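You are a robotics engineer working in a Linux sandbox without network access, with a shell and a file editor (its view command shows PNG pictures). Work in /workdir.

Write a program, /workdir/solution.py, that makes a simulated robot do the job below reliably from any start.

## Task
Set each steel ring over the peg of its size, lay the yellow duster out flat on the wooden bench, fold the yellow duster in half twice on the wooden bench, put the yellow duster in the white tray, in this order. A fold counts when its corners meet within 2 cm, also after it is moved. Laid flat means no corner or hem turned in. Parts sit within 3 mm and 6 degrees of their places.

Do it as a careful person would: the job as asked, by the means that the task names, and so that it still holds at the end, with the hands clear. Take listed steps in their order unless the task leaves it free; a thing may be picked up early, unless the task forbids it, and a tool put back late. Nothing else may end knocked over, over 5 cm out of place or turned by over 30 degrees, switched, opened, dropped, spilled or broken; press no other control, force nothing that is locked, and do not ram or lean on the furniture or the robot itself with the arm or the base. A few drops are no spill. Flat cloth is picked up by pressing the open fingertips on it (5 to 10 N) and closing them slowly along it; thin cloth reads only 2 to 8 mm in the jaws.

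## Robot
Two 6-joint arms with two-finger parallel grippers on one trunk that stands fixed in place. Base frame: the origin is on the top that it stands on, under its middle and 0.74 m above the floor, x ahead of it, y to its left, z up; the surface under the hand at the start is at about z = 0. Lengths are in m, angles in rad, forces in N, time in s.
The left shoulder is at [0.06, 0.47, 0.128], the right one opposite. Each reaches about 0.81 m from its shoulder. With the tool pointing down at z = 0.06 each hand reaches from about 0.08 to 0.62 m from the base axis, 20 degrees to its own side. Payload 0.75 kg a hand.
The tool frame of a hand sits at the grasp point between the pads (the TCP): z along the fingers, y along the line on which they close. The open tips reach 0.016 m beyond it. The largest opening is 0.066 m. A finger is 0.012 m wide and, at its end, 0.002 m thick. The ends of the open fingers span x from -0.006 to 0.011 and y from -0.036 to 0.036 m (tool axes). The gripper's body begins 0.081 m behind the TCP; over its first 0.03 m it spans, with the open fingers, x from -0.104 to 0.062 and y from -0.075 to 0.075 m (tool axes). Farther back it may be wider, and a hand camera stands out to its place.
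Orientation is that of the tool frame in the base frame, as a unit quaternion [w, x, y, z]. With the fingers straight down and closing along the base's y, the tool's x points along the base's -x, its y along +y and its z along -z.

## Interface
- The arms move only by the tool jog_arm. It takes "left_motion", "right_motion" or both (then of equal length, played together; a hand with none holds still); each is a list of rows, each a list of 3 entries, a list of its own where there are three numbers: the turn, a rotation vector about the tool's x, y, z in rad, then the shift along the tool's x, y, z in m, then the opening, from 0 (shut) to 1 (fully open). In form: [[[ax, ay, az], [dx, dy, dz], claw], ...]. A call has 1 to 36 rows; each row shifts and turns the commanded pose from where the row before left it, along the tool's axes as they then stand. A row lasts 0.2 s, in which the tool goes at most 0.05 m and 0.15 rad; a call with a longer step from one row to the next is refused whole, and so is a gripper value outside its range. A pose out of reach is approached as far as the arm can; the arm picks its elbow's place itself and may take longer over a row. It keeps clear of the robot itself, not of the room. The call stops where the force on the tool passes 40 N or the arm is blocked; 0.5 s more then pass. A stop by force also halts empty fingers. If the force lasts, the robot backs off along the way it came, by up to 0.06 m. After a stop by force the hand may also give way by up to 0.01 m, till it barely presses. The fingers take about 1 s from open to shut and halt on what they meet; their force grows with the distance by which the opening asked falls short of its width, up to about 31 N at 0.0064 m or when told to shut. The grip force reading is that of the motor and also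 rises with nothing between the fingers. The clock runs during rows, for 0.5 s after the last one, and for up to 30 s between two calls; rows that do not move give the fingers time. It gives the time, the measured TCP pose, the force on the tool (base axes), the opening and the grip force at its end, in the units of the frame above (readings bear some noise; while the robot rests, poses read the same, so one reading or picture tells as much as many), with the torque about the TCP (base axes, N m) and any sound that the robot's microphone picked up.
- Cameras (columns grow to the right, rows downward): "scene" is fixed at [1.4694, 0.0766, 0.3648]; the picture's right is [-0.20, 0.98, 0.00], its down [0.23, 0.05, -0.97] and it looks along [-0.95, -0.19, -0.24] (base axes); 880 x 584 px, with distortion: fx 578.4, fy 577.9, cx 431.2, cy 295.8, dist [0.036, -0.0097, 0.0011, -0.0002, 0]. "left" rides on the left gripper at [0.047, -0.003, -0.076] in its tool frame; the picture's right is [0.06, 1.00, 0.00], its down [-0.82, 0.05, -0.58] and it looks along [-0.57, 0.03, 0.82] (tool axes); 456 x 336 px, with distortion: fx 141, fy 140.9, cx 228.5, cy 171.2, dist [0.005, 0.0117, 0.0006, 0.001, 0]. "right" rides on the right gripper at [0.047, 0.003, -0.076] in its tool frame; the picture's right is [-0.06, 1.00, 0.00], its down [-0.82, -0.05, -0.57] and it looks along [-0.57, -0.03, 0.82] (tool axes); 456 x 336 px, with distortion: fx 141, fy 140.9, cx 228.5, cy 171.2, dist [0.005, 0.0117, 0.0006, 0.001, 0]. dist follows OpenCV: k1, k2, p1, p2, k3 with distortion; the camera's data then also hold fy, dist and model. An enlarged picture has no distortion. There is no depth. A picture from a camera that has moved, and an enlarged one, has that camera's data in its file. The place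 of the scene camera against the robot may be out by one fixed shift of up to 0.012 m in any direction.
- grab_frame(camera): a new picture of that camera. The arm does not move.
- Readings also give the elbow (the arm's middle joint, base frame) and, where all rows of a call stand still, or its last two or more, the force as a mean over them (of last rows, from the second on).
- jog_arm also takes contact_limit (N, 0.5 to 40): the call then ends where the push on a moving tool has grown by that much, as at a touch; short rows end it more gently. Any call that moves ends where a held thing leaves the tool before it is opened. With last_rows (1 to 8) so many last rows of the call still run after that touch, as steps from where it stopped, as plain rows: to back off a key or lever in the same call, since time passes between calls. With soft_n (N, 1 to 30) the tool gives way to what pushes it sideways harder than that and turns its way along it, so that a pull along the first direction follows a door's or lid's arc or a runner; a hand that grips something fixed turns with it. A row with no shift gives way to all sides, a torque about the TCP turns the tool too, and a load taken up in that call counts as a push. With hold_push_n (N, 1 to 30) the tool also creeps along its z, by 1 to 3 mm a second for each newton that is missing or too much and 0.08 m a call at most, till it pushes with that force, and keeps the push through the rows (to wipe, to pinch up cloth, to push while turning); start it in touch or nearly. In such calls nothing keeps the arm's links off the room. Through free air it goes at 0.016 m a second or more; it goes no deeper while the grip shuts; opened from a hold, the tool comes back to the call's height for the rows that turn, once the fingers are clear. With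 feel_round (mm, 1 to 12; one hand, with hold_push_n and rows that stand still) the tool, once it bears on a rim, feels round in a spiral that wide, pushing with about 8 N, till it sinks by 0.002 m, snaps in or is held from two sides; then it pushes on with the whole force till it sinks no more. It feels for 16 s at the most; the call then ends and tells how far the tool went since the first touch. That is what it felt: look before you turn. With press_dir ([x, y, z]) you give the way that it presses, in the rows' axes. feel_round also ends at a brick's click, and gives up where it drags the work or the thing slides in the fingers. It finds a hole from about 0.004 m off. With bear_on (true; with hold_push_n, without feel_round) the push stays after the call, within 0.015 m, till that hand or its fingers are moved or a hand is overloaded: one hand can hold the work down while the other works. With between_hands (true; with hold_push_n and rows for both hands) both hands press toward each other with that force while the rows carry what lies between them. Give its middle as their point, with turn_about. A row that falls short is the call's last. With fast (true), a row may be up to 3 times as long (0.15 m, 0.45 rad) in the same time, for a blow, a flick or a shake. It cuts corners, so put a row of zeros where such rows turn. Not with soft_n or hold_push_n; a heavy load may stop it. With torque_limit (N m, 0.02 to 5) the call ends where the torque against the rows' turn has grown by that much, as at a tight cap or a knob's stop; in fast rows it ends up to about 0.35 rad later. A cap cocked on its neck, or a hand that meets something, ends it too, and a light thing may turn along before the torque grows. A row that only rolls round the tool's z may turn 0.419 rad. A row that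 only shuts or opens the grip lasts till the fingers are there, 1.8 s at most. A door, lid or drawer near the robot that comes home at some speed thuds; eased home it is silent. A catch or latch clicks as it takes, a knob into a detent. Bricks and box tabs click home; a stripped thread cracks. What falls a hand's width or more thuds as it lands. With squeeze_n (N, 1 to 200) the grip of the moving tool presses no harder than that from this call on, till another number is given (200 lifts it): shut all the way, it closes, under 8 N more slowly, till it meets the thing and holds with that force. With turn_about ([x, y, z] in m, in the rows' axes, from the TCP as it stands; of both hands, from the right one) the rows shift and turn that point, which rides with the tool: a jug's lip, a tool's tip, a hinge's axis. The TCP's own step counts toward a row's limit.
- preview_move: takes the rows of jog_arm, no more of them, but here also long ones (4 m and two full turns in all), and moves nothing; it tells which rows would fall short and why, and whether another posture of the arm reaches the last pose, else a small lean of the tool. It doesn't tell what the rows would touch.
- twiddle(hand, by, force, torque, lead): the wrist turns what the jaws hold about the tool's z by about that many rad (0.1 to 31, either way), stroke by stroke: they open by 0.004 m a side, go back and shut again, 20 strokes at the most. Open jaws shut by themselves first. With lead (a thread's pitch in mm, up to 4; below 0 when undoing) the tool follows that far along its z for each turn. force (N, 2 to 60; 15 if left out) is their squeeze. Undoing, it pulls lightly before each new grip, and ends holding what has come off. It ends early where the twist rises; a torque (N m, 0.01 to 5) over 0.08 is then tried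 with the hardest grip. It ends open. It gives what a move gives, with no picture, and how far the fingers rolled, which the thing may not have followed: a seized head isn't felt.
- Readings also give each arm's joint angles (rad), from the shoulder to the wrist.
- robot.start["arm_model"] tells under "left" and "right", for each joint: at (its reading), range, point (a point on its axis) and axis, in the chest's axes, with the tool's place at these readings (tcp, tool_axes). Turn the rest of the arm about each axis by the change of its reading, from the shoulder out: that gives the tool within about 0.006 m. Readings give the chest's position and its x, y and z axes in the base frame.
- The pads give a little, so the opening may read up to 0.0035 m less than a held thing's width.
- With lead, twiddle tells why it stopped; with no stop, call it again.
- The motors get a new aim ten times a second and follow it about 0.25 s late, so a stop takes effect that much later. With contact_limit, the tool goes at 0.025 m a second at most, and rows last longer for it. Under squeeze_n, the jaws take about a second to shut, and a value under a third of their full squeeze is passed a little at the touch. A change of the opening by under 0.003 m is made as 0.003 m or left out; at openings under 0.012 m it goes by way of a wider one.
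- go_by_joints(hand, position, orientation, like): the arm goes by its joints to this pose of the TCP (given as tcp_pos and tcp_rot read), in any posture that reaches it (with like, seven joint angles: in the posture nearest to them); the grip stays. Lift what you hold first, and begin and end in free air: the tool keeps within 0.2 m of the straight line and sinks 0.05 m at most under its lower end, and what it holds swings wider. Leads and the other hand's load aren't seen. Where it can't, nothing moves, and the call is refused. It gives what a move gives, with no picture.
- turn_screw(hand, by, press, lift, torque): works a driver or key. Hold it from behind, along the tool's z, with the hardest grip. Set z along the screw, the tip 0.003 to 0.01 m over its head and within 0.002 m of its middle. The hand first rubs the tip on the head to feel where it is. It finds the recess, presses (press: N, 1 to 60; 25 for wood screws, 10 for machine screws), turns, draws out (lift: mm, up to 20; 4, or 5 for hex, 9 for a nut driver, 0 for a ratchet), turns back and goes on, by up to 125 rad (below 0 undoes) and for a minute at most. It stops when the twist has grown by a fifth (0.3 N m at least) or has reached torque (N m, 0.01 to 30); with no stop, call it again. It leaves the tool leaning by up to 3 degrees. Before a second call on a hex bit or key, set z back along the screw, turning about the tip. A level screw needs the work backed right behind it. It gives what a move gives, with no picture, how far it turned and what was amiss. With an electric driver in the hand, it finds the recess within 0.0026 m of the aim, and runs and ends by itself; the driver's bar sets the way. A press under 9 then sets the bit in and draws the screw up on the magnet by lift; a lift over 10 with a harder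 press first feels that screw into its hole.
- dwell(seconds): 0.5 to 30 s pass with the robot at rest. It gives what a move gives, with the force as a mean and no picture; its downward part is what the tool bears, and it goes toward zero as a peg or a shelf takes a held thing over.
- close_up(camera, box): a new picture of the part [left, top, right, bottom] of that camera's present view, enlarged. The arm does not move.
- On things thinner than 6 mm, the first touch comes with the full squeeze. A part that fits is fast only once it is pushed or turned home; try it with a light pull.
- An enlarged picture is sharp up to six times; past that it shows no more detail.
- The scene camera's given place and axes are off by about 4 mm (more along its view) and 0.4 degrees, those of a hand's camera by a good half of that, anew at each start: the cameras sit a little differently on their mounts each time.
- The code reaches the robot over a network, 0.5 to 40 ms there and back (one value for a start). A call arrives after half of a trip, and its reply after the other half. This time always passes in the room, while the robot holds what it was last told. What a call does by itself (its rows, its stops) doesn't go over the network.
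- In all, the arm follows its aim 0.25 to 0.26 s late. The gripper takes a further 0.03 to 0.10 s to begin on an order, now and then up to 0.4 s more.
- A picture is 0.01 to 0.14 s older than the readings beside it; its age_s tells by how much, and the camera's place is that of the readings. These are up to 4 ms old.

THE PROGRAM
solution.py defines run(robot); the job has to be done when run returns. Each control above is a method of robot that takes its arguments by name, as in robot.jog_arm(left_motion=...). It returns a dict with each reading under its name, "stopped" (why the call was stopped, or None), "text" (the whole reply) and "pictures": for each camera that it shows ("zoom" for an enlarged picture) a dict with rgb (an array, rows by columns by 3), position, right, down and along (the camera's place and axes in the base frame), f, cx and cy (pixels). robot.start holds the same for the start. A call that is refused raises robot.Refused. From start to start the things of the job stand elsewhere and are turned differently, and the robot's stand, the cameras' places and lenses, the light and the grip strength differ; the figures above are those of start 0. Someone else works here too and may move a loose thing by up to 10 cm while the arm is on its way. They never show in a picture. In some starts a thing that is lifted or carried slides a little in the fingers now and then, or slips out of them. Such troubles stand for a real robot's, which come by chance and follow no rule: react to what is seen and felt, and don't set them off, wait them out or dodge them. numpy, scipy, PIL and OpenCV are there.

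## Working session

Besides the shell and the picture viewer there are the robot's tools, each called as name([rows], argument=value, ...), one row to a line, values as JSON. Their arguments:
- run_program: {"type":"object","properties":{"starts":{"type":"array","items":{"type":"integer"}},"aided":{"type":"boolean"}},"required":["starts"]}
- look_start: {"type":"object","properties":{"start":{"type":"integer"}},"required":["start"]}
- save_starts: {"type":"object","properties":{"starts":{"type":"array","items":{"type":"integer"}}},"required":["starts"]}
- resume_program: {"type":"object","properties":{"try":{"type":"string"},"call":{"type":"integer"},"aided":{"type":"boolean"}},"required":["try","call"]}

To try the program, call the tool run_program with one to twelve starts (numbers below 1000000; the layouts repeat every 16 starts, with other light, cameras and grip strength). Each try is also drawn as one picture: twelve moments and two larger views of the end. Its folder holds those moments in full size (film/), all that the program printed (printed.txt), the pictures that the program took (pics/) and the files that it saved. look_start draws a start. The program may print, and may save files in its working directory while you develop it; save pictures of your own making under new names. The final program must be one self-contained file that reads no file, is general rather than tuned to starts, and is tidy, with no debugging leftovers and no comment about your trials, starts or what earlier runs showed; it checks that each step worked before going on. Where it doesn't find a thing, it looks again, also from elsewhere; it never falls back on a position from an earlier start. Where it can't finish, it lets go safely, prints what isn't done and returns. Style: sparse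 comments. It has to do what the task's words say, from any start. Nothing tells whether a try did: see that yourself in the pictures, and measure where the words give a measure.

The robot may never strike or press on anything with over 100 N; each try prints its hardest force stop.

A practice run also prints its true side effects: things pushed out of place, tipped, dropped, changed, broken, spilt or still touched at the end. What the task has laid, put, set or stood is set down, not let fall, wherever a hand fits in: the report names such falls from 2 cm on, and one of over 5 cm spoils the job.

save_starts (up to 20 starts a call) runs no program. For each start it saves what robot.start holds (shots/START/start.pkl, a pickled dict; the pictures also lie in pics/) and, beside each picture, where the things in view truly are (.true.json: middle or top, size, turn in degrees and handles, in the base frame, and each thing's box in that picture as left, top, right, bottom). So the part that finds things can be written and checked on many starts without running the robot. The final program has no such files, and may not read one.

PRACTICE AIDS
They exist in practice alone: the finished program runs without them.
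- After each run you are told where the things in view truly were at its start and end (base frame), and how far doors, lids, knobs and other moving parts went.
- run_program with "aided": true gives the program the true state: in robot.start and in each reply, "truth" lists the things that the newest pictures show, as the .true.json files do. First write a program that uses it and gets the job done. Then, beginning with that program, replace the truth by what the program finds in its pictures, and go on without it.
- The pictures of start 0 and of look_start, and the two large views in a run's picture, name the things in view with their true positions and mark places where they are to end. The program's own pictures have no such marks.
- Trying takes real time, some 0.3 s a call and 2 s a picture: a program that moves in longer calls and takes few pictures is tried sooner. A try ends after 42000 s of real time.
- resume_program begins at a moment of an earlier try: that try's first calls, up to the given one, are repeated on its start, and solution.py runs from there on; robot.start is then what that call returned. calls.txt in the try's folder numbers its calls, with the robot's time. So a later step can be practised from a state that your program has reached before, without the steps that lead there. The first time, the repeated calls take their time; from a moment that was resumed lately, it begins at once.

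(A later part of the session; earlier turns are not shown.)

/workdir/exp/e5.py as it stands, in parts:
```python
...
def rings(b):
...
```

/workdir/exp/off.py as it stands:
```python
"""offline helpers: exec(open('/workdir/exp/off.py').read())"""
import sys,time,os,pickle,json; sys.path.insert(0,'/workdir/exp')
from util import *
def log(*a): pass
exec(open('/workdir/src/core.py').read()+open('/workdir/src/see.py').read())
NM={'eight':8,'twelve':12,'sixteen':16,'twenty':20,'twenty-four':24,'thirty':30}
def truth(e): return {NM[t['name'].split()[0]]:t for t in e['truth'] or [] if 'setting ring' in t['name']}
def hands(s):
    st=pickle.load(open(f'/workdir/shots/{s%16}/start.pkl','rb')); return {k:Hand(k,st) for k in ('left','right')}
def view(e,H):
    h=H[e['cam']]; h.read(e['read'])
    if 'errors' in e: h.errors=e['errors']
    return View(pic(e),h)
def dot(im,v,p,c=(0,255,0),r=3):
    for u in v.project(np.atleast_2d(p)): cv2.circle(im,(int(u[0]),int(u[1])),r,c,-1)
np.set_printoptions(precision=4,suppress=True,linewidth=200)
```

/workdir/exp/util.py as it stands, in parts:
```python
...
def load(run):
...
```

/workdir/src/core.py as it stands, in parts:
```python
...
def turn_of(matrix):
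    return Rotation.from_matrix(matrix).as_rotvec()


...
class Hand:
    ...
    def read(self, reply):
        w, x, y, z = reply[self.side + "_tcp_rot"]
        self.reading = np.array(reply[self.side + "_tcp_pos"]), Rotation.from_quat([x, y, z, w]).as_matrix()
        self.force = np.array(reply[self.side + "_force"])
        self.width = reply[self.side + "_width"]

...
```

run_program(starts=[16,17,18,19,20,21,22,23,24,25,27,28], aided=true)

```text
start 16: the program ran to its end; ended at 4 s after 2 calls; force stops 0; side effects: none; picture: runs/008_start16/film.png
truly, at the start (base frame, m): eight millimetre setting ring middle [0.262, -0.141, 0.007], turned -117.0 degrees; twelve millimetre setting ring middle [0.474, -0.058, 0.007], turned 151.0 degrees; sixteen millimetre setting ring middle [0.505, -0.175, 0.017], turned 74.0 degrees; twenty millimetre setting ring middle [0.585, 0.052, 0.007], turned -152.0 degrees; twenty-four millimetre setting ring middle [0.37, -0.119, 0.017], turned 113.0 degrees; thirty millimetre setting ring middle [0.652, -0.19, 0.017], turned 75.0 degrees; yellow duster middle [0.49, 0.114, 0.019], its own corners [[0.46, 0.045, 0.001], [0.412, 0.153, 0.001], [0.454, 0.189, 0.001], [0.581, 0.144, 0.001]], 23% lying open; wooden bench top [0.335, -0.05, 0.0], turned 90.0 degrees; white tray top [0.584, 0.359, 0.003], turned 91.0 degrees; blue t-shirt middle [0.338, -0.522, 0.044], its own corners (two of the hem, then the upper outer ends) [[0.33, -0.428, 0.003], [0.356, -0.532, 0.002], [0.209, -0.441, 0.012], [0.397, -0.453, 0.001]], the middle of its top edge [0.306, -0.632, 0.005], 12% lying open; duster tray middle [0.584, 0.359, 0.011], turned 91.0 degrees; ring stand middle [0.53, -0.3, 0.027], turned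 90.0 degrees
truly, at the end (base frame, m): eight millimetre setting ring middle [0.262, -0.141, 0.007], turned -117.0 degrees; twelve millimetre setting ring middle [0.474, -0.058, 0.007], turned 151.0 degrees; sixteen millimetre setting ring middle [0.505, -0.175, 0.017], turned 74.0 degrees; twenty millimetre setting ring middle [0.585, 0.052, 0.007], turned -152.0 degrees; twenty-four millimetre setting ring middle [0.37, -0.119, 0.017], turned 113.0 degrees; thirty millimetre setting ring middle [0.652, -0.19, 0.017], turned 75.0 degrees; yellow duster middle [0.49, 0.114, 0.019], its own corners [[0.46, 0.045, 0.001], [0.412, 0.153, 0.001], [0.454, 0.189, 0.001], [0.581, 0.144, 0.001]], 23% lying open; wooden bench top [0.335, -0.05, 0.0], turned 90.0 degrees; white tray top [0.584, 0.359, 0.003], turned 91.0 degrees; ring stand middle [0.53, -0.3, 0.027], turned 90.0 degrees; red kit board middle [0.53, -0.22, 0.008], turned 90.0 degrees; duster tray middle [0.584, 0.359, 0.011], turned 91.0 degrees; blue t-shirt middle [0.338, -0.522, 0.044], its own corners (two of the hem, then the upper outer ends) [[0.33, -0.428, 0.003], [0.356, -0.532, 0.002], [0.209, -0.441, 0.012], [0.397, -0.453, 0.001]], the middle of its top edge [0.306, -0.632, 0.005], 12% lying open
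    hand.read(reply)
    ~~~~~~~~~^^^^^^^
  File "solution.py", line 83, in read
    w, x, y, z = reply[self.side + "_tcp_rot"]
                 ~~~~~^^^^^^^^^^^^^^^^^^^^^^^^
KeyError: 'left_tcp_rot'

FF); b.travel({h:h.pose(np.array([.27,.3*h.sign,.22])) for h in b.hands}); sync()
                                         ^^^^^^^^^^^^^^^^^
AttributeError: 'NoneType' object has no attribute 'place'

 <lambda>
    for f in (rings.run,rest,lambda:cloth(b,V,rings.stand.place)):
                                              ^^^^^^^^^^^^^^^^^
AttributeError: 'NoneType' object has no attribute 'place'

start 17: the program ran to its end; ended at 3 s after 2 calls; force stops 0; side effects: none; picture: runs/008_start17/film.png
truly, at the start (base frame, m): eight millimetre setting ring middle [0.706, -0.071, 0.007], turned -20.0 degrees; twelve millimetre setting ring middle [0.714, -0.162, 0.007], turned 120.0 degrees; sixteen millimetre setting ring middle [0.546, -0.191, 0.017], turned -34.0 degrees; twenty millimetre setting ring middle [0.369, -0.235, 0.017], turned 174.0 degrees; twenty-four millimetre setting ring middle [0.433, -0.091, 0.013], turned -27.0 degrees; thirty millimetre setting ring middle [0.617, -0.052, 0.007], turned -29.0 degrees; yellow duster middle [0.513, 0.066, 0.019], its own corners [[0.511, -0.01, 0.002], [0.43, 0.081, 0.004], [0.46, 0.119, 0.001], [0.616, 0.117, 0.001]], 27% lying open; wooden bench top [0.335, -0.05, 0.0], turned 90.0 degrees; white tray top [0.585, 0.37, 0.003], turned 90.0 degrees; blue t-shirt middle [0.338, -0.522, 0.044], its own corners (two of the hem, then the upper outer ends) [[0.33, -0.428, 0.003], [0.356, -0.532, 0.002], [0.209, -0.441, 0.012], [0.397, -0.453, 0.001]], the middle of its top edge [0.306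, -0.632, 0.005], 12% lying open; ring stand middle [0.53, -0.3, 0.027], turned 90.0 degrees; duster tray middle [0.585, 0.37, 0.011], turned 90.0 degrees
truly, at the end (base frame, m): eight millimetre setting ring middle [0.706, -0.071, 0.007], turned -20.0 degrees; twelve millimetre setting ring middle [0.714, -0.162, 0.007], turned 120.0 degrees; sixteen millimetre setting ring middle [0.546, -0.191, 0.017], turned -34.0 degrees; twenty millimetre setting ring middle [0.369, -0.235, 0.017], turned 174.0 degrees; twenty-four millimetre setting ring middle [0.433, -0.091, 0.013], turned -27.0 degrees; thirty millimetre setting ring middle [0.617, -0.052, 0.007], turned -29.0 degrees; yellow duster middle [0.513, 0.066, 0.019], its own corners [[0.511, -0.01, 0.002], [0.43, 0.081, 0.004], [0.46, 0.119, 0.001], [0.616, 0.117, 0.001]], 27% lying open; wooden bench top [0.335, -0.05, 0.0], turned 90.0 degrees; white tray top [0.585, 0.37, 0.003], turned 90.0 degrees; ring stand middle [0.53, -0.3, 0.027], turned 90.0 degrees; red kit board middle [0.53, -0.22, 0.008], turned 90.0 degrees; blue t-shirt middle [0.338, -0.522, 0.044], its own corners (two of the hem, then the upper outer ends) [[0.33, -0.428, 0.003], [0.356, -0.532, 0.002], [0.209, -0.441, 0.012], [0.397, -0.453, 0.001]], the middle of its top edge [0.306, -0.632, 0.005], 12% lying open; duster tray middle [0.585, 0.37, 0.011], turned 90.0 degrees
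    hand.read(reply)
    ~~~~~~~~~^^^^^^^
  File "solution.py", line 83, in read
    w, x, y, z = reply[self.side + "_tcp_rot"]
                 ~~~~~^^^^^^^^^^^^^^^^^^^^^^^^
KeyError: 'left_tcp_rot'

FF); b.travel({h:h.pose(np.array([.27,.3*h.sign,.22])) for h in b.hands}); sync()
                                         ^^^^^^^^^^^^^^^^^
AttributeError: 'NoneType' object has no attribute 'place'

 <lambda>
    for f in (rings.run,rest,lambda:cloth(b,V,rings.stand.place)):
                                              ^^^^^^^^^^^^^^^^^
AttributeError: 'NoneType' object has no attribute 'place'

start 18: the program ran to its end; ended at 3 s after 2 calls; force stops 0; side effects: none; picture: runs/008_start18/film.png
truly, at the start (base frame, m): eight millimetre setting ring middle [0.318, -0.146, 0.007], turned 92.0 degrees; twelve millimetre setting ring middle [0.398, -0.037, 0.007], turned 13.0 degrees; sixteen millimetre setting ring middle [0.528, -0.225, 0.017], turned 167.0 degrees; twenty millimetre setting ring middle [0.564, 0.033, 0.007], turned -179.0 degrees; twenty-four millimetre setting ring middle [0.322, -0.228, 0.007], turned 113.0 degrees; thirty millimetre setting ring middle [0.643, -0.116, 0.017], turned 28.0 degrees; yellow duster middle [0.515, 0.151, 0.019], its own corners [[0.504, 0.07, 0.001], [0.43, 0.158, 0.001], [0.437, 0.196, 0.002], [0.581, 0.165, 0.001]], 26% lying open; wooden bench top [0.335, -0.05, 0.0], turned 90.0 degrees; white tray top [0.601, 0.35, 0.003], turned 88.0 degrees; red kit board middle [0.53, -0.22, 0.008], turned 90.0 degrees; ring stand middle [0.53, -0.3, 0.027], turned 90.0 degrees; duster tray middle [0.601, 0.35, 0.011], turned 88.0 degrees
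truly, at the end (base frame, m): eight millimetre setting ring middle [0.318, -0.146, 0.007], turned 92.0 degrees; twelve millimetre setting ring middle [0.398, -0.037, 0.007], turned 13.0 degrees; sixteen millimetre setting ring middle [0.528, -0.225, 0.017], turned 167.0 degrees; twenty millimetre setting ring middle [0.564, 0.033, 0.007], turned -179.0 degrees; twenty-four millimetre setting ring middle [0.322, -0.228, 0.007], turned 113.0 degrees; thirty millimetre setting ring middle [0.643, -0.116, 0.017], turned 28.0 degrees; yellow duster middle [0.515, 0.151, 0.019], its own corners [[0.504, 0.07, 0.001], [0.43, 0.158, 0.001], [0.437, 0.196, 0.002], [0.581, 0.165, 0.001]], 26% lying open; wooden bench top [0.335, -0.05, 0.0], turned 90.0 degrees; white tray top [0.601, 0.35, 0.003], turned 88.0 degrees; ring stand middle [0.53, -0.3, 0.027], turned 90.0 degrees; red kit board middle [0.53, -0.22, 0.008], turned 90.0 degrees; blue t-shirt middle [0.338, -0.522, 0.044], its own corners (two of the hem, then the upper outer ends) [[0.33, -0.428, 0.003], [0.356, -0.532, 0.002], [0.209, -0.441, 0.012], [0.397, -0.453, 0.001]], the middle of its top edge [0.306, -0.632, 0.005], 12% lying open; duster tray middle [0.601, 0.35, 0.011], turned 88.0 degrees
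    hand.read(reply)
    ~~~~~~~~~^^^^^^^
  File "solution.py", line 83, in read
    w, x, y, z = reply[self.side + "_tcp_rot"]
                 ~~~~~^^^^^^^^^^^^^^^^^^^^^^^^
KeyError: 'left_tcp_rot'

FF); b.travel({h:h.pose(np.array([.27,.3*h.sign,.22])) for h in b.hands}); sync()
                                         ^^^^^^^^^^^^^^^^^
AttributeError: 'NoneType' object has no attribute 'place'

 <lambda>
    for f in (rings.run,rest,lambda:cloth(b,V,rings.stand.place)):
                                              ^^^^^^^^^^^^^^^^^
AttributeError: 'NoneType' object has no attribute 'place'

start 19: the program ran to its end; ended at 3 s after 2 calls; force stops 0; side effects: none; picture: runs/008_start19/film.png
truly, at the start (base frame, m): eight millimetre setting ring middle [0.412, -0.162, 0.017], turned -168.0 degrees; twelve millimetre setting ring middle [0.309, -0.157, 0.007], turned -54.0 degrees; sixteen millimetre setting ring middle [0.501, -0.196, 0.017], turned 138.0 degrees; twenty millimetre setting ring middle [0.386, -0.215, 0.017], turned 16.0 degrees; twenty-four millimetre setting ring middle [0.61, -0.133, 0.017], turned -127.0 degrees; thirty millimetre setting ring middle [0.486, -0.066, 0.007], turned -170.0 degrees; yellow duster middle [0.55, 0.092, 0.018], its own corners [[0.541, 0.021, 0.001], [0.464, 0.101, 0.013], [0.48, 0.149, 0.008], [0.614, 0.119, 0.001]], 26% lying open; wooden bench top [0.335, -0.05, 0.0], turned 90.0 degrees; white tray top [0.603, 0.338, 0.003], turned 88.0 degrees; blue t-shirt middle [0.338, -0.522, 0.044], its own corners (two of the hem, then the upper outer ends) [[0.33, -0.428, 0.003], [0.356, -0.532, 0.002], [0.209, -0.441, 0.012], [0.397, -0.453, 0.001]], the middle of its top edge [0.306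, -0.632, 0.005], 12% lying open; duster tray middle [0.603, 0.338, 0.011], turned 88.0 degrees; ring stand middle [0.53, -0.3, 0.027], turned 90.0 degrees
truly, at the end (base frame, m): eight millimetre setting ring middle [0.412, -0.162, 0.017], turned -168.0 degrees; twelve millimetre setting ring middle [0.309, -0.157, 0.007], turned -54.0 degrees; sixteen millimetre setting ring middle [0.501, -0.196, 0.017], turned 138.0 degrees; twenty millimetre setting ring middle [0.386, -0.215, 0.017], turned 16.0 degrees; twenty-four millimetre setting ring middle [0.61, -0.133, 0.017], turned -127.0 degrees; thirty millimetre setting ring middle [0.486, -0.066, 0.007], turned -170.0 degrees; yellow duster middle [0.55, 0.092, 0.018], its own corners [[0.541, 0.021, 0.001], [0.464, 0.101, 0.013], [0.48, 0.149, 0.008], [0.614, 0.119, 0.001]], 26% lying open; wooden bench top [0.335, -0.05, 0.0], turned 90.0 degrees; white tray top [0.603, 0.338, 0.003], turned 88.0 degrees; ring stand middle [0.53, -0.3, 0.027], turned 90.0 degrees; red kit board middle [0.53, -0.22, 0.008], turned 90.0 degrees; duster tray middle [0.603, 0.338, 0.011], turned 88.0 degrees; blue t-shirt middle [0.338, -0.522, 0.044], its own corners (two of the hem, then the upper outer ends) [[0.33, -0.428, 0.003], [0.356, -0.532, 0.002], [0.209, -0.441, 0.012], [0.397, -0.453, 0.001]], the middle of its top edge [0.306, -0.632, 0.005], 12% lying open
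    hand.read(reply)
    ~~~~~~~~~^^^^^^^
  File "solution.py", line 83, in read
    w, x, y, z = reply[self.side + "_tcp_rot"]
                 ~~~~~^^^^^^^^^^^^^^^^^^^^^^^^
KeyError: 'left_tcp_rot'

FF); b.travel({h:h.pose(np.array([.27,.3*h.sign,.22])) for h in b.hands}); sync()
                                         ^^^^^^^^^^^^^^^^^
AttributeError: 'NoneType' object has no attribute 'place'

 <lambda>
    for f in (rings.run,rest,lambda:cloth(b,V,rings.stand.place)):
                                              ^^^^^^^^^^^^^^^^^
AttributeError: 'NoneType' object has no attribute 'place'

start 20: the program ran to its end; ended at 3 s after 2 calls; force stops 0; side effects: none; picture: runs/008_start20/film.png
truly, at the start (base frame, m): eight millimetre setting ring middle [0.284, -0.189, 0.007], turned 145.0 degrees; twelve millimetre setting ring middle [0.633, -0.164, 0.017], turned 148.0 degrees; sixteen millimetre setting ring middle [0.533, -0.197, 0.017], turned -2.0 degrees; twenty millimetre setting ring middle [0.242, -0.123, 0.007], turned -78.0 degrees; twenty-four millimetre setting ring middle [0.486, -0.087, 0.013], turned 134.0 degrees; thirty millimetre setting ring middle [0.67, -0.088, 0.013], turned -87.0 degrees; yellow duster middle [0.544, 0.089, 0.016], its own corners [[0.541, 0.022, 0.002], [0.463, 0.101, 0.012], [0.469, 0.167, 0.001], [0.638, 0.136, 0.001]], 29% lying open; wooden bench top [0.335, -0.05, 0.0], turned 90.0 degrees; white tray top [0.597, 0.349, 0.003], turned 88.0 degrees; blue t-shirt middle [0.338, -0.522, 0.044], its own corners (two of the hem, then the upper outer ends) [[0.33, -0.428, 0.003], [0.356, -0.532, 0.002], [0.209, -0.441, 0.012], [0.397, -0.453, 0.001]], the middle of its top edge [0.306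, -0.632, 0.005], 12% lying open; duster tray middle [0.597, 0.349, 0.011], turned 88.0 degrees; ring stand middle [0.53, -0.3, 0.027], turned 90.0 degrees
truly, at the end (base frame, m): eight millimetre setting ring middle [0.284, -0.189, 0.007], turned 145.0 degrees; twelve millimetre setting ring middle [0.633, -0.164, 0.017], turned 148.0 degrees; sixteen millimetre setting ring middle [0.533, -0.197, 0.017], turned -2.0 degrees; twenty millimetre setting ring middle [0.242, -0.123, 0.007], turned -78.0 degrees; twenty-four millimetre setting ring middle [0.486, -0.087, 0.013], turned 134.0 degrees; thirty millimetre setting ring middle [0.67, -0.088, 0.013], turned -87.0 degrees; yellow duster middle [0.544, 0.089, 0.016], its own corners [[0.541, 0.022, 0.002], [0.463, 0.101, 0.012], [0.469, 0.167, 0.001], [0.638, 0.136, 0.001]], 29% lying open; wooden bench top [0.335, -0.05, 0.0], turned 90.0 degrees; white tray top [0.597, 0.349, 0.003], turned 88.0 degrees; ring stand middle [0.53, -0.3, 0.027], turned 90.0 degrees; red kit board middle [0.53, -0.22, 0.008], turned 90.0 degrees; blue t-shirt middle [0.338, -0.522, 0.044], its own corners (two of the hem, then the upper outer ends) [[0.33, -0.428, 0.003], [0.356, -0.532, 0.002], [0.209, -0.441, 0.012], [0.397, -0.453, 0.001]], the middle of its top edge [0.306, -0.632, 0.005], 12% lying open; duster tray middle [0.597, 0.349, 0.011], turned 88.0 degrees
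    hand.read(reply)
    ~~~~~~~~~^^^^^^^
  File "solution.py", line 83, in read
    w, x, y, z = reply[self.side + "_tcp_rot"]
                 ~~~~~^^^^^^^^^^^^^^^^^^^^^^^^
KeyError: 'left_tcp_rot'

FF); b.travel({h:h.pose(np.array([.27,.3*h.sign,.22])) for h in b.hands}); sync()
                                         ^^^^^^^^^^^^^^^^^
AttributeError: 'NoneType' object has no attribute 'place'

 <lambda>
    for f in (rings.run,rest,lambda:cloth(b,V,rings.stand.place)):
                                              ^^^^^^^^^^^^^^^^^
AttributeError: 'NoneType' object has no attribute 'place'

start 21: the program ran to its end; ended at 3 s after 2 calls; force stops 0; side effects: none; picture: runs/008_start21/film.png
truly, at the start (base frame, m): eight millimetre setting ring middle [0.354, -0.206, 0.012], turned -87.0 degrees; twelve millimetre setting ring middle [0.697, -0.096, 0.013], turned -168.0 degrees; sixteen millimetre setting ring middle [0.492, -0.226, 0.017], turned -1.0 degrees; twenty millimetre setting ring middle [0.432, -0.047, 0.007], turned 108.0 degrees; twenty-four millimetre setting ring middle [0.424, -0.149, 0.017], turned -120.0 degrees; thirty millimetre setting ring middle [0.626, -0.216, 0.017], turned -20.0 degrees; yellow duster middle [0.566, 0.125, 0.018], its own corners [[0.563, 0.045, 0.001], [0.479, 0.121, 0.001], [0.493, 0.181, 0.001], [0.649, 0.191, 0.001]], 28% lying open; wooden bench top [0.335, -0.05, 0.0], turned 90.0 degrees; white tray top [0.592, 0.347, 0.003], turned 87.0 degrees; blue t-shirt middle [0.338, -0.522, 0.044], its own corners (two of the hem, then the upper outer ends) [[0.33, -0.428, 0.003], [0.356, -0.532, 0.002], [0.209, -0.441, 0.012], [0.397, -0.453, 0.001]], the middle of its top edge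 [0.306, -0.632, 0.005], 12% lying open; duster tray middle [0.592, 0.347, 0.011], turned 87.0 degrees; beige kit board middle [0.395, 0.17, -0.189], turned 90.0 degrees; ring stand middle [0.53, -0.3, 0.027], turned 90.0 degrees
truly, at the end (base frame, m): eight millimetre setting ring middle [0.354, -0.206, 0.012], turned -87.0 degrees; twelve millimetre setting ring middle [0.697, -0.096, 0.013], turned -168.0 degrees; sixteen millimetre setting ring middle [0.492, -0.226, 0.017], turned -1.0 degrees; twenty millimetre setting ring middle [0.432, -0.047, 0.007], turned 108.0 degrees; twenty-four millimetre setting ring middle [0.424, -0.149, 0.017], turned -120.0 degrees; thirty millimetre setting ring middle [0.626, -0.216, 0.017], turned -20.0 degrees; yellow duster middle [0.566, 0.125, 0.018], its own corners [[0.563, 0.045, 0.001], [0.479, 0.121, 0.001], [0.493, 0.181, 0.001], [0.649, 0.191, 0.001]], 28% lying open; wooden bench top [0.335, -0.05, 0.0], turned 90.0 degrees; white tray top [0.592, 0.347, 0.003], turned 87.0 degrees; ring stand middle [0.53, -0.3, 0.027], turned 90.0 degrees; red kit board middle [0.53, -0.22, 0.008], turned 90.0 degrees; duster tray middle [0.592, 0.347, 0.011], turned 87.0 degrees; blue t-shirt middle [0.338, -0.522, 0.044], its own corners (two of the hem, then the upper outer ends) [[0.33, -0.428, 0.003], [0.356, -0.532, 0.002], [0.209, -0.441, 0.012], [0.397, -0.453, 0.001]], the middle of its top edge [0.306, -0.632, 0.005], 12% lying open; beige kit board middle [0.395, 0.17, -0.189], turned 90.0 degrees
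    hand.read(reply)
    ~~~~~~~~~^^^^^^^
  File "solution.py", line 83, in read
    w, x, y, z = reply[self.side + "_tcp_rot"]
                 ~~~~~^^^^^^^^^^^^^^^^^^^^^^^^
KeyError: 'left_tcp_rot'

FF); b.travel({h:h.pose(np.array([.27,.3*h.sign,.22])) for h in b.hands}); sync()
                                         ^^^^^^^^^^^^^^^^^
AttributeError: 'NoneType' object has no attribute 'place'

 <lambda>
    for f in (rings.run,rest,lambda:cloth(b,V,rings.stand.place)):
                                              ^^^^^^^^^^^^^^^^^
AttributeError: 'NoneType' object has no attribute 'place'

start 22: the program ran to its end; ended at 3 s after 2 calls; force stops 0; side effects: none; picture: runs/008_start22/film.png
truly, at the start (base frame, m): eight millimetre setting ring middle [0.467, -0.077, 0.007], turned -161.0 degrees; twelve millimetre setting ring middle [0.404, -0.193, 0.017], turned 119.0 degrees; sixteen millimetre setting ring middle [0.515, -0.215, 0.017], turned -84.0 degrees; twenty millimetre setting ring middle [0.323, -0.266, 0.007], turned -115.0 degrees; twenty-four millimetre setting ring middle [0.355, -0.115, 0.014], turned -1.0 degrees; thirty millimetre setting ring middle [0.676, -0.068, 0.007], turned 132.0 degrees; yellow duster middle [0.585, 0.099, 0.018], its own corners [[0.582, 0.039, 0.001], [0.505, 0.114, 0.023], [0.518, 0.163, 0.001], [0.648, 0.107, 0.003]], 23% lying open; wooden bench top [0.335, -0.05, 0.0], turned 90.0 degrees; white tray top [0.593, 0.353, 0.003], turned 89.0 degrees; red kit board middle [0.53, -0.22, 0.008], turned 90.0 degrees; ring stand middle [0.53, -0.3, 0.027], turned 90.0 degrees
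truly, at the end (base frame, m): eight millimetre setting ring middle [0.467, -0.077, 0.007], turned -161.0 degrees; twelve millimetre setting ring middle [0.404, -0.193, 0.017], turned 119.0 degrees; sixteen millimetre setting ring middle [0.515, -0.215, 0.017], turned -84.0 degrees; twenty millimetre setting ring middle [0.323, -0.266, 0.007], turned -115.0 degrees; twenty-four millimetre setting ring middle [0.355, -0.115, 0.014], turned -1.0 degrees; thirty millimetre setting ring middle [0.676, -0.068, 0.007], turned 132.0 degrees; yellow duster middle [0.585, 0.099, 0.018], its own corners [[0.582, 0.039, 0.001], [0.505, 0.114, 0.023], [0.518, 0.163, 0.001], [0.648, 0.107, 0.003]], 23% lying open; wooden bench top [0.335, -0.05, 0.0], turned 90.0 degrees; white tray top [0.593, 0.353, 0.003], turned 89.0 degrees; ring stand middle [0.53, -0.3, 0.027], turned 90.0 degrees; red kit board middle [0.53, -0.22, 0.008], turned 90.0 degrees; blue t-shirt middle [0.338, -0.522, 0.044], its own corners (two of the hem, then the upper outer ends) [[0.33, -0.428, 0.003], [0.356, -0.532, 0.002], [0.209, -0.441, 0.012], [0.397, -0.453, 0.001]], the middle of its top edge [0.306, -0.632, 0.005], 12% lying open; duster tray middle [0.593, 0.353, 0.011], turned 89.0 degrees
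    hand.read(reply)
    ~~~~~~~~~^^^^^^^
  File "solution.py", line 83, in read
    w, x, y, z = reply[self.side + "_tcp_rot"]
                 ~~~~~^^^^^^^^^^^^^^^^^^^^^^^^
KeyError: 'left_tcp_rot'

FF); b.travel({h:h.pose(np.array([.27,.3*h.sign,.22])) for h in b.hands}); sync()
                                         ^^^^^^^^^^^^^^^^^
AttributeError: 'NoneType' object has no attribute 'place'

 <lambda>
    for f in (rings.run,rest,lambda:cloth(b,V,rings.stand.place)):
                                              ^^^^^^^^^^^^^^^^^
AttributeError: 'NoneType' object has no attribute 'place'

start 23: the program ran to its end; ended at 3 s after 2 calls; force stops 0; side effects: none; picture: runs/008_start23/film.png
truly, at the start (base frame, m): eight millimetre setting ring middle [0.464, -0.198, 0.017], turned -150.0 degrees; twelve millimetre setting ring middle [0.688, -0.231, 0.017], turned -68.0 degrees; sixteen millimetre setting ring middle [0.542, -0.191, 0.017], turned -29.0 degrees; twenty millimetre setting ring middle [0.38, -0.135, 0.017], turned -128.0 degrees; twenty-four millimetre setting ring middle [0.466, -0.077, 0.007], turned 33.0 degrees; thirty millimetre setting ring middle [0.664, -0.139, 0.017], turned -76.0 degrees; yellow duster middle [0.492, 0.07, 0.018], its own corners [[0.483, -0.016, 0.001], [0.403, 0.088, 0.002], [0.43, 0.113, 0.012], [0.552, 0.102, 0.003]], 24% lying open; wooden bench top [0.335, -0.05, 0.0], turned 90.0 degrees; white tray top [0.593, 0.354, 0.003], turned 88.0 degrees; blue t-shirt middle [0.338, -0.522, 0.044], its own corners (two of the hem, then the upper outer ends) [[0.33, -0.428, 0.003], [0.356, -0.532, 0.002], [0.209, -0.441, 0.012], [0.397, -0.453, 0.001]], the middle of its top edge [0.306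, -0.632, 0.005], 12% lying open; duster tray middle [0.593, 0.354, 0.011], turned 88.0 degrees
truly, at the end (base frame, m): eight millimetre setting ring middle [0.464, -0.198, 0.017], turned -150.0 degrees; twelve millimetre setting ring middle [0.688, -0.231, 0.017], turned -68.0 degrees; sixteen millimetre setting ring middle [0.542, -0.191, 0.017], turned -29.0 degrees; twenty millimetre setting ring middle [0.38, -0.135, 0.017], turned -128.0 degrees; twenty-four millimetre setting ring middle [0.466, -0.077, 0.007], turned 33.0 degrees; thirty millimetre setting ring middle [0.664, -0.139, 0.017], turned -76.0 degrees; yellow duster middle [0.492, 0.07, 0.018], its own corners [[0.483, -0.016, 0.001], [0.403, 0.088, 0.002], [0.43, 0.113, 0.012], [0.552, 0.102, 0.003]], 24% lying open; wooden bench top [0.335, -0.05, 0.0], turned 90.0 degrees; white tray top [0.593, 0.354, 0.003], turned 88.0 degrees; ring stand middle [0.53, -0.3, 0.027], turned 90.0 degrees; red kit board middle [0.53, -0.22, 0.008], turned 90.0 degrees; blue t-shirt middle [0.338, -0.522, 0.044], its own corners (two of the hem, then the upper outer ends) [[0.33, -0.428, 0.003], [0.356, -0.532, 0.002], [0.209, -0.441, 0.012], [0.397, -0.453, 0.001]], the middle of its top edge [0.306, -0.632, 0.005], 12% lying open; duster tray middle [0.593, 0.354, 0.011], turned 88.0 degrees
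    hand.read(reply)
    ~~~~~~~~~^^^^^^^
  File "solution.py", line 83, in read
    w, x, y, z = reply[self.side + "_tcp_rot"]
                 ~~~~~^^^^^^^^^^^^^^^^^^^^^^^^
KeyError: 'left_tcp_rot'

FF); b.travel({h:h.pose(np.array([.27,.3*h.sign,.22])) for h in b.hands}); sync()
                                         ^^^^^^^^^^^^^^^^^
AttributeError: 'NoneType' object has no attribute 'place'

 <lambda>
    for f in (rings.run,rest,lambda:cloth(b,V,rings.stand.place)):
                                              ^^^^^^^^^^^^^^^^^
AttributeError: 'NoneType' object has no attribute 'place'

start 24: the program ran to its end; ended at 3 s after 2 calls; force stops 0; side effects: none; picture: runs/008_start24/film.png
truly, at the start (base frame, m): eight millimetre setting ring middle [0.689, -0.174, 0.017], turned 73.0 degrees; twelve millimetre setting ring middle [0.619, -0.003, 0.007], turned -25.0 degrees; sixteen millimetre setting ring middle [0.577, -0.184, 0.017], turned 68.0 degrees; twenty millimetre setting ring middle [0.438, -0.135, 0.017], turned -77.0 degrees; twenty-four millimetre setting ring middle [0.337, -0.156, 0.007], turned 20.0 degrees; thirty millimetre setting ring middle [0.396, -0.036, 0.007], turned -158.0 degrees; yellow duster middle [0.453, 0.097, 0.018], its own corners [[0.439, 0.032, 0.001], [0.391, 0.107, 0.001], [0.389, 0.165, 0.001], [0.525, 0.105, 0.001]], 24% lying open; wooden bench top [0.335, -0.05, 0.0], turned 90.0 degrees; white tray top [0.601, 0.357, 0.003], turned 94.0 degrees; blue t-shirt middle [0.338, -0.522, 0.044], its own corners (two of the hem, then the upper outer ends) [[0.33, -0.428, 0.003], [0.356, -0.532, 0.002], [0.209, -0.441, 0.012], [0.397, -0.453, 0.001]], the middle of its top edge [0.306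, -0.632, 0.005], 12% lying open; duster tray middle [0.601, 0.357, 0.011], turned 94.0 degrees; beige kit board middle [0.395, 0.17, -0.189], turned 90.0 degrees
truly, at the end (base frame, m): eight millimetre setting ring middle [0.689, -0.174, 0.017], turned 73.0 degrees; twelve millimetre setting ring middle [0.619, -0.003, 0.007], turned -25.0 degrees; sixteen millimetre setting ring middle [0.577, -0.184, 0.017], turned 68.0 degrees; twenty millimetre setting ring middle [0.438, -0.135, 0.017], turned -77.0 degrees; twenty-four millimetre setting ring middle [0.337, -0.156, 0.007], turned 20.0 degrees; thirty millimetre setting ring middle [0.396, -0.036, 0.007], turned -158.0 degrees; yellow duster middle [0.453, 0.097, 0.018], its own corners [[0.439, 0.032, 0.001], [0.391, 0.107, 0.001], [0.389, 0.165, 0.001], [0.525, 0.105, 0.001]], 24% lying open; wooden bench top [0.335, -0.05, 0.0], turned 90.0 degrees; white tray top [0.601, 0.357, 0.003], turned 94.0 degrees; ring stand middle [0.53, -0.3, 0.027], turned 90.0 degrees; red kit board middle [0.53, -0.22, 0.008], turned 90.0 degrees; duster tray middle [0.601, 0.357, 0.011], turned 94.0 degrees; blue t-shirt middle [0.338, -0.522, 0.044], its own corners (two of the hem, then the upper outer ends) [[0.33, -0.428, 0.003], [0.356, -0.532, 0.002], [0.209, -0.441, 0.012], [0.397, -0.453, 0.001]], the middle of its top edge [0.306, -0.632, 0.005], 12% lying open; beige kit board middle [0.395, 0.17, -0.189], turned 90.0 degrees
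    hand.read(reply)
    ~~~~~~~~~^^^^^^^
  File "solution.py", line 83, in read
    w, x, y, z = reply[self.side + "_tcp_rot"]
                 ~~~~~^^^^^^^^^^^^^^^^^^^^^^^^
KeyError: 'left_tcp_rot'

FF); b.travel({h:h.pose(np.array([.27,.3*h.sign,.22])) for h in b.hands}); sync()
                                         ^^^^^^^^^^^^^^^^^
AttributeError: 'NoneType' object has no attribute 'place'

 <lambda>
    for f in (rings.run,rest,lambda:cloth(b,V,rings.stand.place)):
                                              ^^^^^^^^^^^^^^^^^
AttributeError: 'NoneType' object has no attribute 'place'

start 25: the program ran to its end; ended at 3 s after 2 calls; force stops 0; side effects: none; picture: runs/008_start25/film.png
truly, at the start (base frame, m): eight millimetre setting ring middle [0.493, 0.039, 0.007], turned -57.0 degrees; twelve millimetre setting ring middle [0.39, 0.089, 0.007], turned -12.0 degrees; sixteen millimetre setting ring middle [0.496, -0.118, 0.017], turned 165.0 degrees; twenty millimetre setting ring middle [0.261, -0.034, 0.007], turned 90.0 degrees; twenty-four millimetre setting ring middle [0.346, -0.029, 0.013], turned -42.0 degrees; thirty millimetre setting ring middle [0.648, 0.038, 0.007], turned 31.0 degrees; yellow duster middle [0.5, 0.184, 0.018], its own corners [[0.486, 0.109, 0.001], [0.41, 0.197, 0.001], [0.433, 0.237, 0.003], [0.566, 0.216, 0.003]], 27% lying open; wooden bench top [0.335, 0.05, 0.0], turned 90.0 degrees; white tray top [0.597, 0.468, 0.003], turned 91.0 degrees; blue t-shirt middle [0.338, -0.422, 0.044], its own corners (two of the hem, then the upper outer ends) [[0.33, -0.328, 0.003], [0.356, -0.432, 0.002], [0.209, -0.341, 0.012], [0.397, -0.353, 0.001]], the middle of its top edge [0.306, -0.532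, 0.005], 12% lying open; ring stand middle [0.53, -0.2, 0.027], turned 90.0 degrees; duster tray middle [0.597, 0.468, 0.011], turned 91.0 degrees; red kit board middle [0.53, -0.12, 0.008], turned 90.0 degrees
truly, at the end (base frame, m): eight millimetre setting ring middle [0.493, 0.039, 0.007], turned -57.0 degrees; twelve millimetre setting ring middle [0.39, 0.089, 0.007], turned -12.0 degrees; sixteen millimetre setting ring middle [0.496, -0.118, 0.017], turned 165.0 degrees; twenty millimetre setting ring middle [0.261, -0.034, 0.007], turned 90.0 degrees; twenty-four millimetre setting ring middle [0.346, -0.029, 0.013], turned -42.0 degrees; thirty millimetre setting ring middle [0.648, 0.038, 0.007], turned 31.0 degrees; yellow duster middle [0.5, 0.184, 0.018], its own corners [[0.486, 0.109, 0.001], [0.41, 0.197, 0.001], [0.433, 0.237, 0.003], [0.566, 0.216, 0.003]], 27% lying open; wooden bench top [0.335, 0.05, 0.0], turned 90.0 degrees; white tray top [0.597, 0.468, 0.003], turned 91.0 degrees; ring stand middle [0.53, -0.2, 0.027], turned 90.0 degrees; blue t-shirt middle [0.338, -0.422, 0.044], its own corners (two of the hem, then the upper outer ends) [[0.33, -0.328, 0.003], [0.356, -0.432, 0.002], [0.209, -0.341, 0.012], [0.397, -0.353, 0.001]], the middle of its top edge [0.306, -0.532, 0.005], 12% lying open; red kit board middle [0.53, -0.12, 0.008], turned 90.0 degrees; duster tray middle [0.597, 0.468, 0.011], turned 91.0 degrees
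    hand.read(reply)
    ~~~~~~~~~^^^^^^^
  File "solution.py", line 83, in read
    w, x, y, z = reply[self.side + "_tcp_rot"]
                 ~~~~~^^^^^^^^^^^^^^^^^^^^^^^^
KeyError: 'left_tcp_rot'

FF); b.travel({h:h.pose(np.array([.27,.3*h.sign,.22])) for h in b.hands}); sync()
                                         ^^^^^^^^^^^^^^^^^
AttributeError: 'NoneType' object has no attribute 'place'

 <lambda>
    for f in (rings.run,rest,lambda:cloth(b,V,rings.stand.place)):
                                              ^^^^^^^^^^^^^^^^^
AttributeError: 'NoneType' object has no attribute 'place'

start 27: the program ran to its end; ended at 3 s after 2 calls; force stops 0; side effects: none; picture: runs/008_start27/film.png
truly, at the start (base frame, m): eight millimetre setting ring middle [0.322, -0.122, 0.007], turned -8.0 degrees; twelve millimetre setting ring middle [0.732, -0.222, 0.007], turned -33.0 degrees; sixteen millimetre setting ring middle [0.519, -0.2, 0.017], turned 149.0 degrees; twenty millimetre setting ring middle [0.425, -0.09, 0.013], turned 9.0 degrees; twenty-four millimetre setting ring middle [0.335, -0.227, 0.007], turned 82.0 degrees; thirty millimetre setting ring middle [0.565, -0.123, 0.017], turned -40.0 degrees; yellow duster middle [0.577, 0.086, 0.02], its own corners [[0.571, 0.008, 0.001], [0.49, 0.099, 0.001], [0.506, 0.135, 0.002], [0.693, 0.12, 0.001]], 26% lying open; wooden bench top [0.335, -0.05, 0.0], turned 90.0 degrees; white tray top [0.585, 0.354, 0.003], turned 93.0 degrees; red kit board middle [0.53, -0.22, 0.008], turned 90.0 degrees; ring stand middle [0.53, -0.3, 0.027], turned 90.0 degrees; duster tray middle [0.585, 0.354, 0.011], turned 93.0 degrees
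truly, at the end (base frame, m): eight millimetre setting ring middle [0.322, -0.122, 0.007], turned -8.0 degrees; twelve millimetre setting ring middle [0.732, -0.222, 0.007], turned -33.0 degrees; sixteen millimetre setting ring middle [0.519, -0.2, 0.017], turned 149.0 degrees; twenty millimetre setting ring middle [0.425, -0.09, 0.013], turned 9.0 degrees; twenty-four millimetre setting ring middle [0.335, -0.227, 0.007], turned 82.0 degrees; thirty millimetre setting ring middle [0.565, -0.123, 0.017], turned -40.0 degrees; yellow duster middle [0.577, 0.086, 0.02], its own corners [[0.571, 0.008, 0.001], [0.49, 0.099, 0.001], [0.506, 0.135, 0.002], [0.693, 0.12, 0.001]], 26% lying open; wooden bench top [0.335, -0.05, 0.0], turned 90.0 degrees; white tray top [0.585, 0.354, 0.003], turned 93.0 degrees; ring stand middle [0.53, -0.3, 0.027], turned 90.0 degrees; red kit board middle [0.53, -0.22, 0.008], turned 90.0 degrees; blue t-shirt middle [0.338, -0.522, 0.044], its own corners (two of the hem, then the upper outer ends) [[0.33, -0.428, 0.003], [0.356, -0.532, 0.002], [0.209, -0.441, 0.012], [0.397, -0.453, 0.001]], the middle of its top edge [0.306, -0.632, 0.005], 12% lying open; duster tray middle [0.585, 0.354, 0.011], turned 93.0 degrees
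    hand.read(reply)
    ~~~~~~~~~^^^^^^^
  File "solution.py", line 83, in read
    w, x, y, z = reply[self.side + "_tcp_rot"]
                 ~~~~~^^^^^^^^^^^^^^^^^^^^^^^^
KeyError: 'left_tcp_rot'

FF); b.travel({h:h.pose(np.array([.27,.3*h.sign,.22])) for h in b.hands}); sync()
                                         ^^^^^^^^^^^^^^^^^
AttributeError: 'NoneType' object has no attribute 'place'

 <lambda>
    for f in (rings.run,rest,lambda:cloth(b,V,rings.stand.place)):
                                              ^^^^^^^^^^^^^^^^^
AttributeError: 'NoneType' object has no attribute 'place'

start 28: the program ran to its end; ended at 3 s after 2 calls; force stops 0; side effects: none; picture: runs/008_start28/film.png
truly, at the start (base frame, m): eight millimetre setting ring middle [0.429, -0.027, 0.007], turned -119.0 degrees; twelve millimetre setting ring middle [0.63, 0.045, 0.007], turned 92.0 degrees; sixteen millimetre setting ring middle [0.521, -0.179, 0.017], turned 82.0 degrees; twenty millimetre setting ring middle [0.585, -0.12, 0.017], turned -15.0 degrees; twenty-four millimetre setting ring middle [0.344, -0.142, 0.012], turned -121.0 degrees; thirty millimetre setting ring middle [0.672, -0.122, 0.017], turned 50.0 degrees; yellow duster middle [0.523, 0.072, 0.019], its own corners [[0.488, -0.007, 0.001], [0.443, 0.093, 0.001], [0.465, 0.134, 0.001], [0.634, 0.114, 0.001]], 26% lying open; wooden bench top [0.335, -0.05, 0.0], turned 90.0 degrees; white tray top [0.599, 0.339, 0.003], turned 82.0 degrees; blue t-shirt middle [0.338, -0.522, 0.044], its own corners (two of the hem, then the upper outer ends) [[0.33, -0.428, 0.003], [0.356, -0.532, 0.002], [0.209, -0.441, 0.012], [0.397, -0.453, 0.001]], the middle of its top edge [0.306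, -0.632, 0.005], 12% lying open; duster tray middle [0.599, 0.339, 0.011], turned 82.0 degrees; ring stand middle [0.53, -0.3, 0.027], turned 90.0 degrees
truly, at the end (base frame, m): eight millimetre setting ring middle [0.429, -0.027, 0.007], turned -119.0 degrees; twelve millimetre setting ring middle [0.63, 0.045, 0.007], turned 92.0 degrees; sixteen millimetre setting ring middle [0.521, -0.179, 0.017], turned 82.0 degrees; twenty millimetre setting ring middle [0.585, -0.12, 0.017], turned -15.0 degrees; twenty-four millimetre setting ring middle [0.344, -0.142, 0.012], turned -121.0 degrees; thirty millimetre setting ring middle [0.672, -0.122, 0.017], turned 50.0 degrees; yellow duster middle [0.523, 0.072, 0.019], its own corners [[0.488, -0.007, 0.001], [0.443, 0.093, 0.001], [0.465, 0.134, 0.001], [0.634, 0.114, 0.001]], 26% lying open; wooden bench top [0.335, -0.05, 0.0], turned 90.0 degrees; white tray top [0.599, 0.339, 0.003], turned 82.0 degrees; ring stand middle [0.53, -0.3, 0.027], turned 90.0 degrees; red kit board middle [0.53, -0.22, 0.008], turned 90.0 degrees; duster tray middle [0.599, 0.339, 0.011], turned 82.0 degrees; blue t-shirt middle [0.338, -0.522, 0.044], its own corners (two of the hem, then the upper outer ends) [[0.33, -0.428, 0.003], [0.356, -0.532, 0.002], [0.209, -0.441, 0.012], [0.397, -0.453, 0.001]], the middle of its top edge [0.306, -0.632, 0.005], 12% lying open
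    hand.read(reply)
    ~~~~~~~~~^^^^^^^
  File "solution.py", line 83, in read
    w, x, y, z = reply[self.side + "_tcp_rot"]
                 ~~~~~^^^^^^^^^^^^^^^^^^^^^^^^
KeyError: 'left_tcp_rot'

FF); b.travel({h:h.pose(np.array([.27,.3*h.sign,.22])) for h in b.hands}); sync()
                                         ^^^^^^^^^^^^^^^^^
AttributeError: 'NoneType' object has no attribute 'place'

 <lambda>
    for f in (rings.run,rest,lambda:cloth(b,V,rings.stand.place)):
                                              ^^^^^^^^^^^^^^^^^
AttributeError: 'NoneType' object has no attribute 'place'
```

```bash
cd /workdir
cat > /tmp/g5.py <<'E'
exec(open('/workdir/exp/off.py').read())
H=hands(1)
for e in load('007_start1')[:12:2]:
    v=view(e,H); h=v.hand; print(np.degrees(turn_of(v.swing)), (v.pos-e['pic']['position'])*1000, e['pic']['position'], e['pic']['right'], [k for k in e['pic']][4:])
E
python3 /tmp/g5.py | cut -c1-250
```

```text
[-0.1184 -0.0298  0.1507] [ 0.6416 -0.701   0.1057] [ 0.3087 -0.2417  0.3595] [-0.6334  0.7738  0.01  ] ['f', 'cx', 'cy', 'age_s', 'rgb']
[-0.051   0.0238  0.0948] [ 0.2144 -0.729  -0.0715] [ 0.4954 -0.276   0.3155] [-0.3523  0.9358  0.0171] ['f', 'cx', 'cy', 'age_s', 'rgb']
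[-0.0937 -0.0524  0.2535] [ 1.032  -0.5078 -0.2207] [ 0.4451 -0.1242  0.2872] [-0.6194  0.7845  0.0306] ['f', 'cx', 'cy', 'age_s', 'rgb']
[-0.044   0.1108  0.0851] [ 0.6389 -0.6005  0.4005] [ 0.3321 -0.2638  0.1553] [-0.5444  0.8389  0.0052] ['f', 'cx', 'cy', 'age_s', 'rgb']
[-0.1049  0.0356  0.0792] [ 0.6765 -0.3739 -0.1005] [ 0.3282 -0.2634  0.1627] [-0.5543  0.8323  0.0043] ['f', 'cx', 'cy', 'age_s', 'rgb']
[ 0.0416 -0.0149  0.0377] [ 0.4662 -0.8248  0.127 ] [ 0.48   -0.3116  0.1434] [-0.2823  0.9593  0.0032] ['f', 'cx', 'cy', 'age_s', 'rgb']
```

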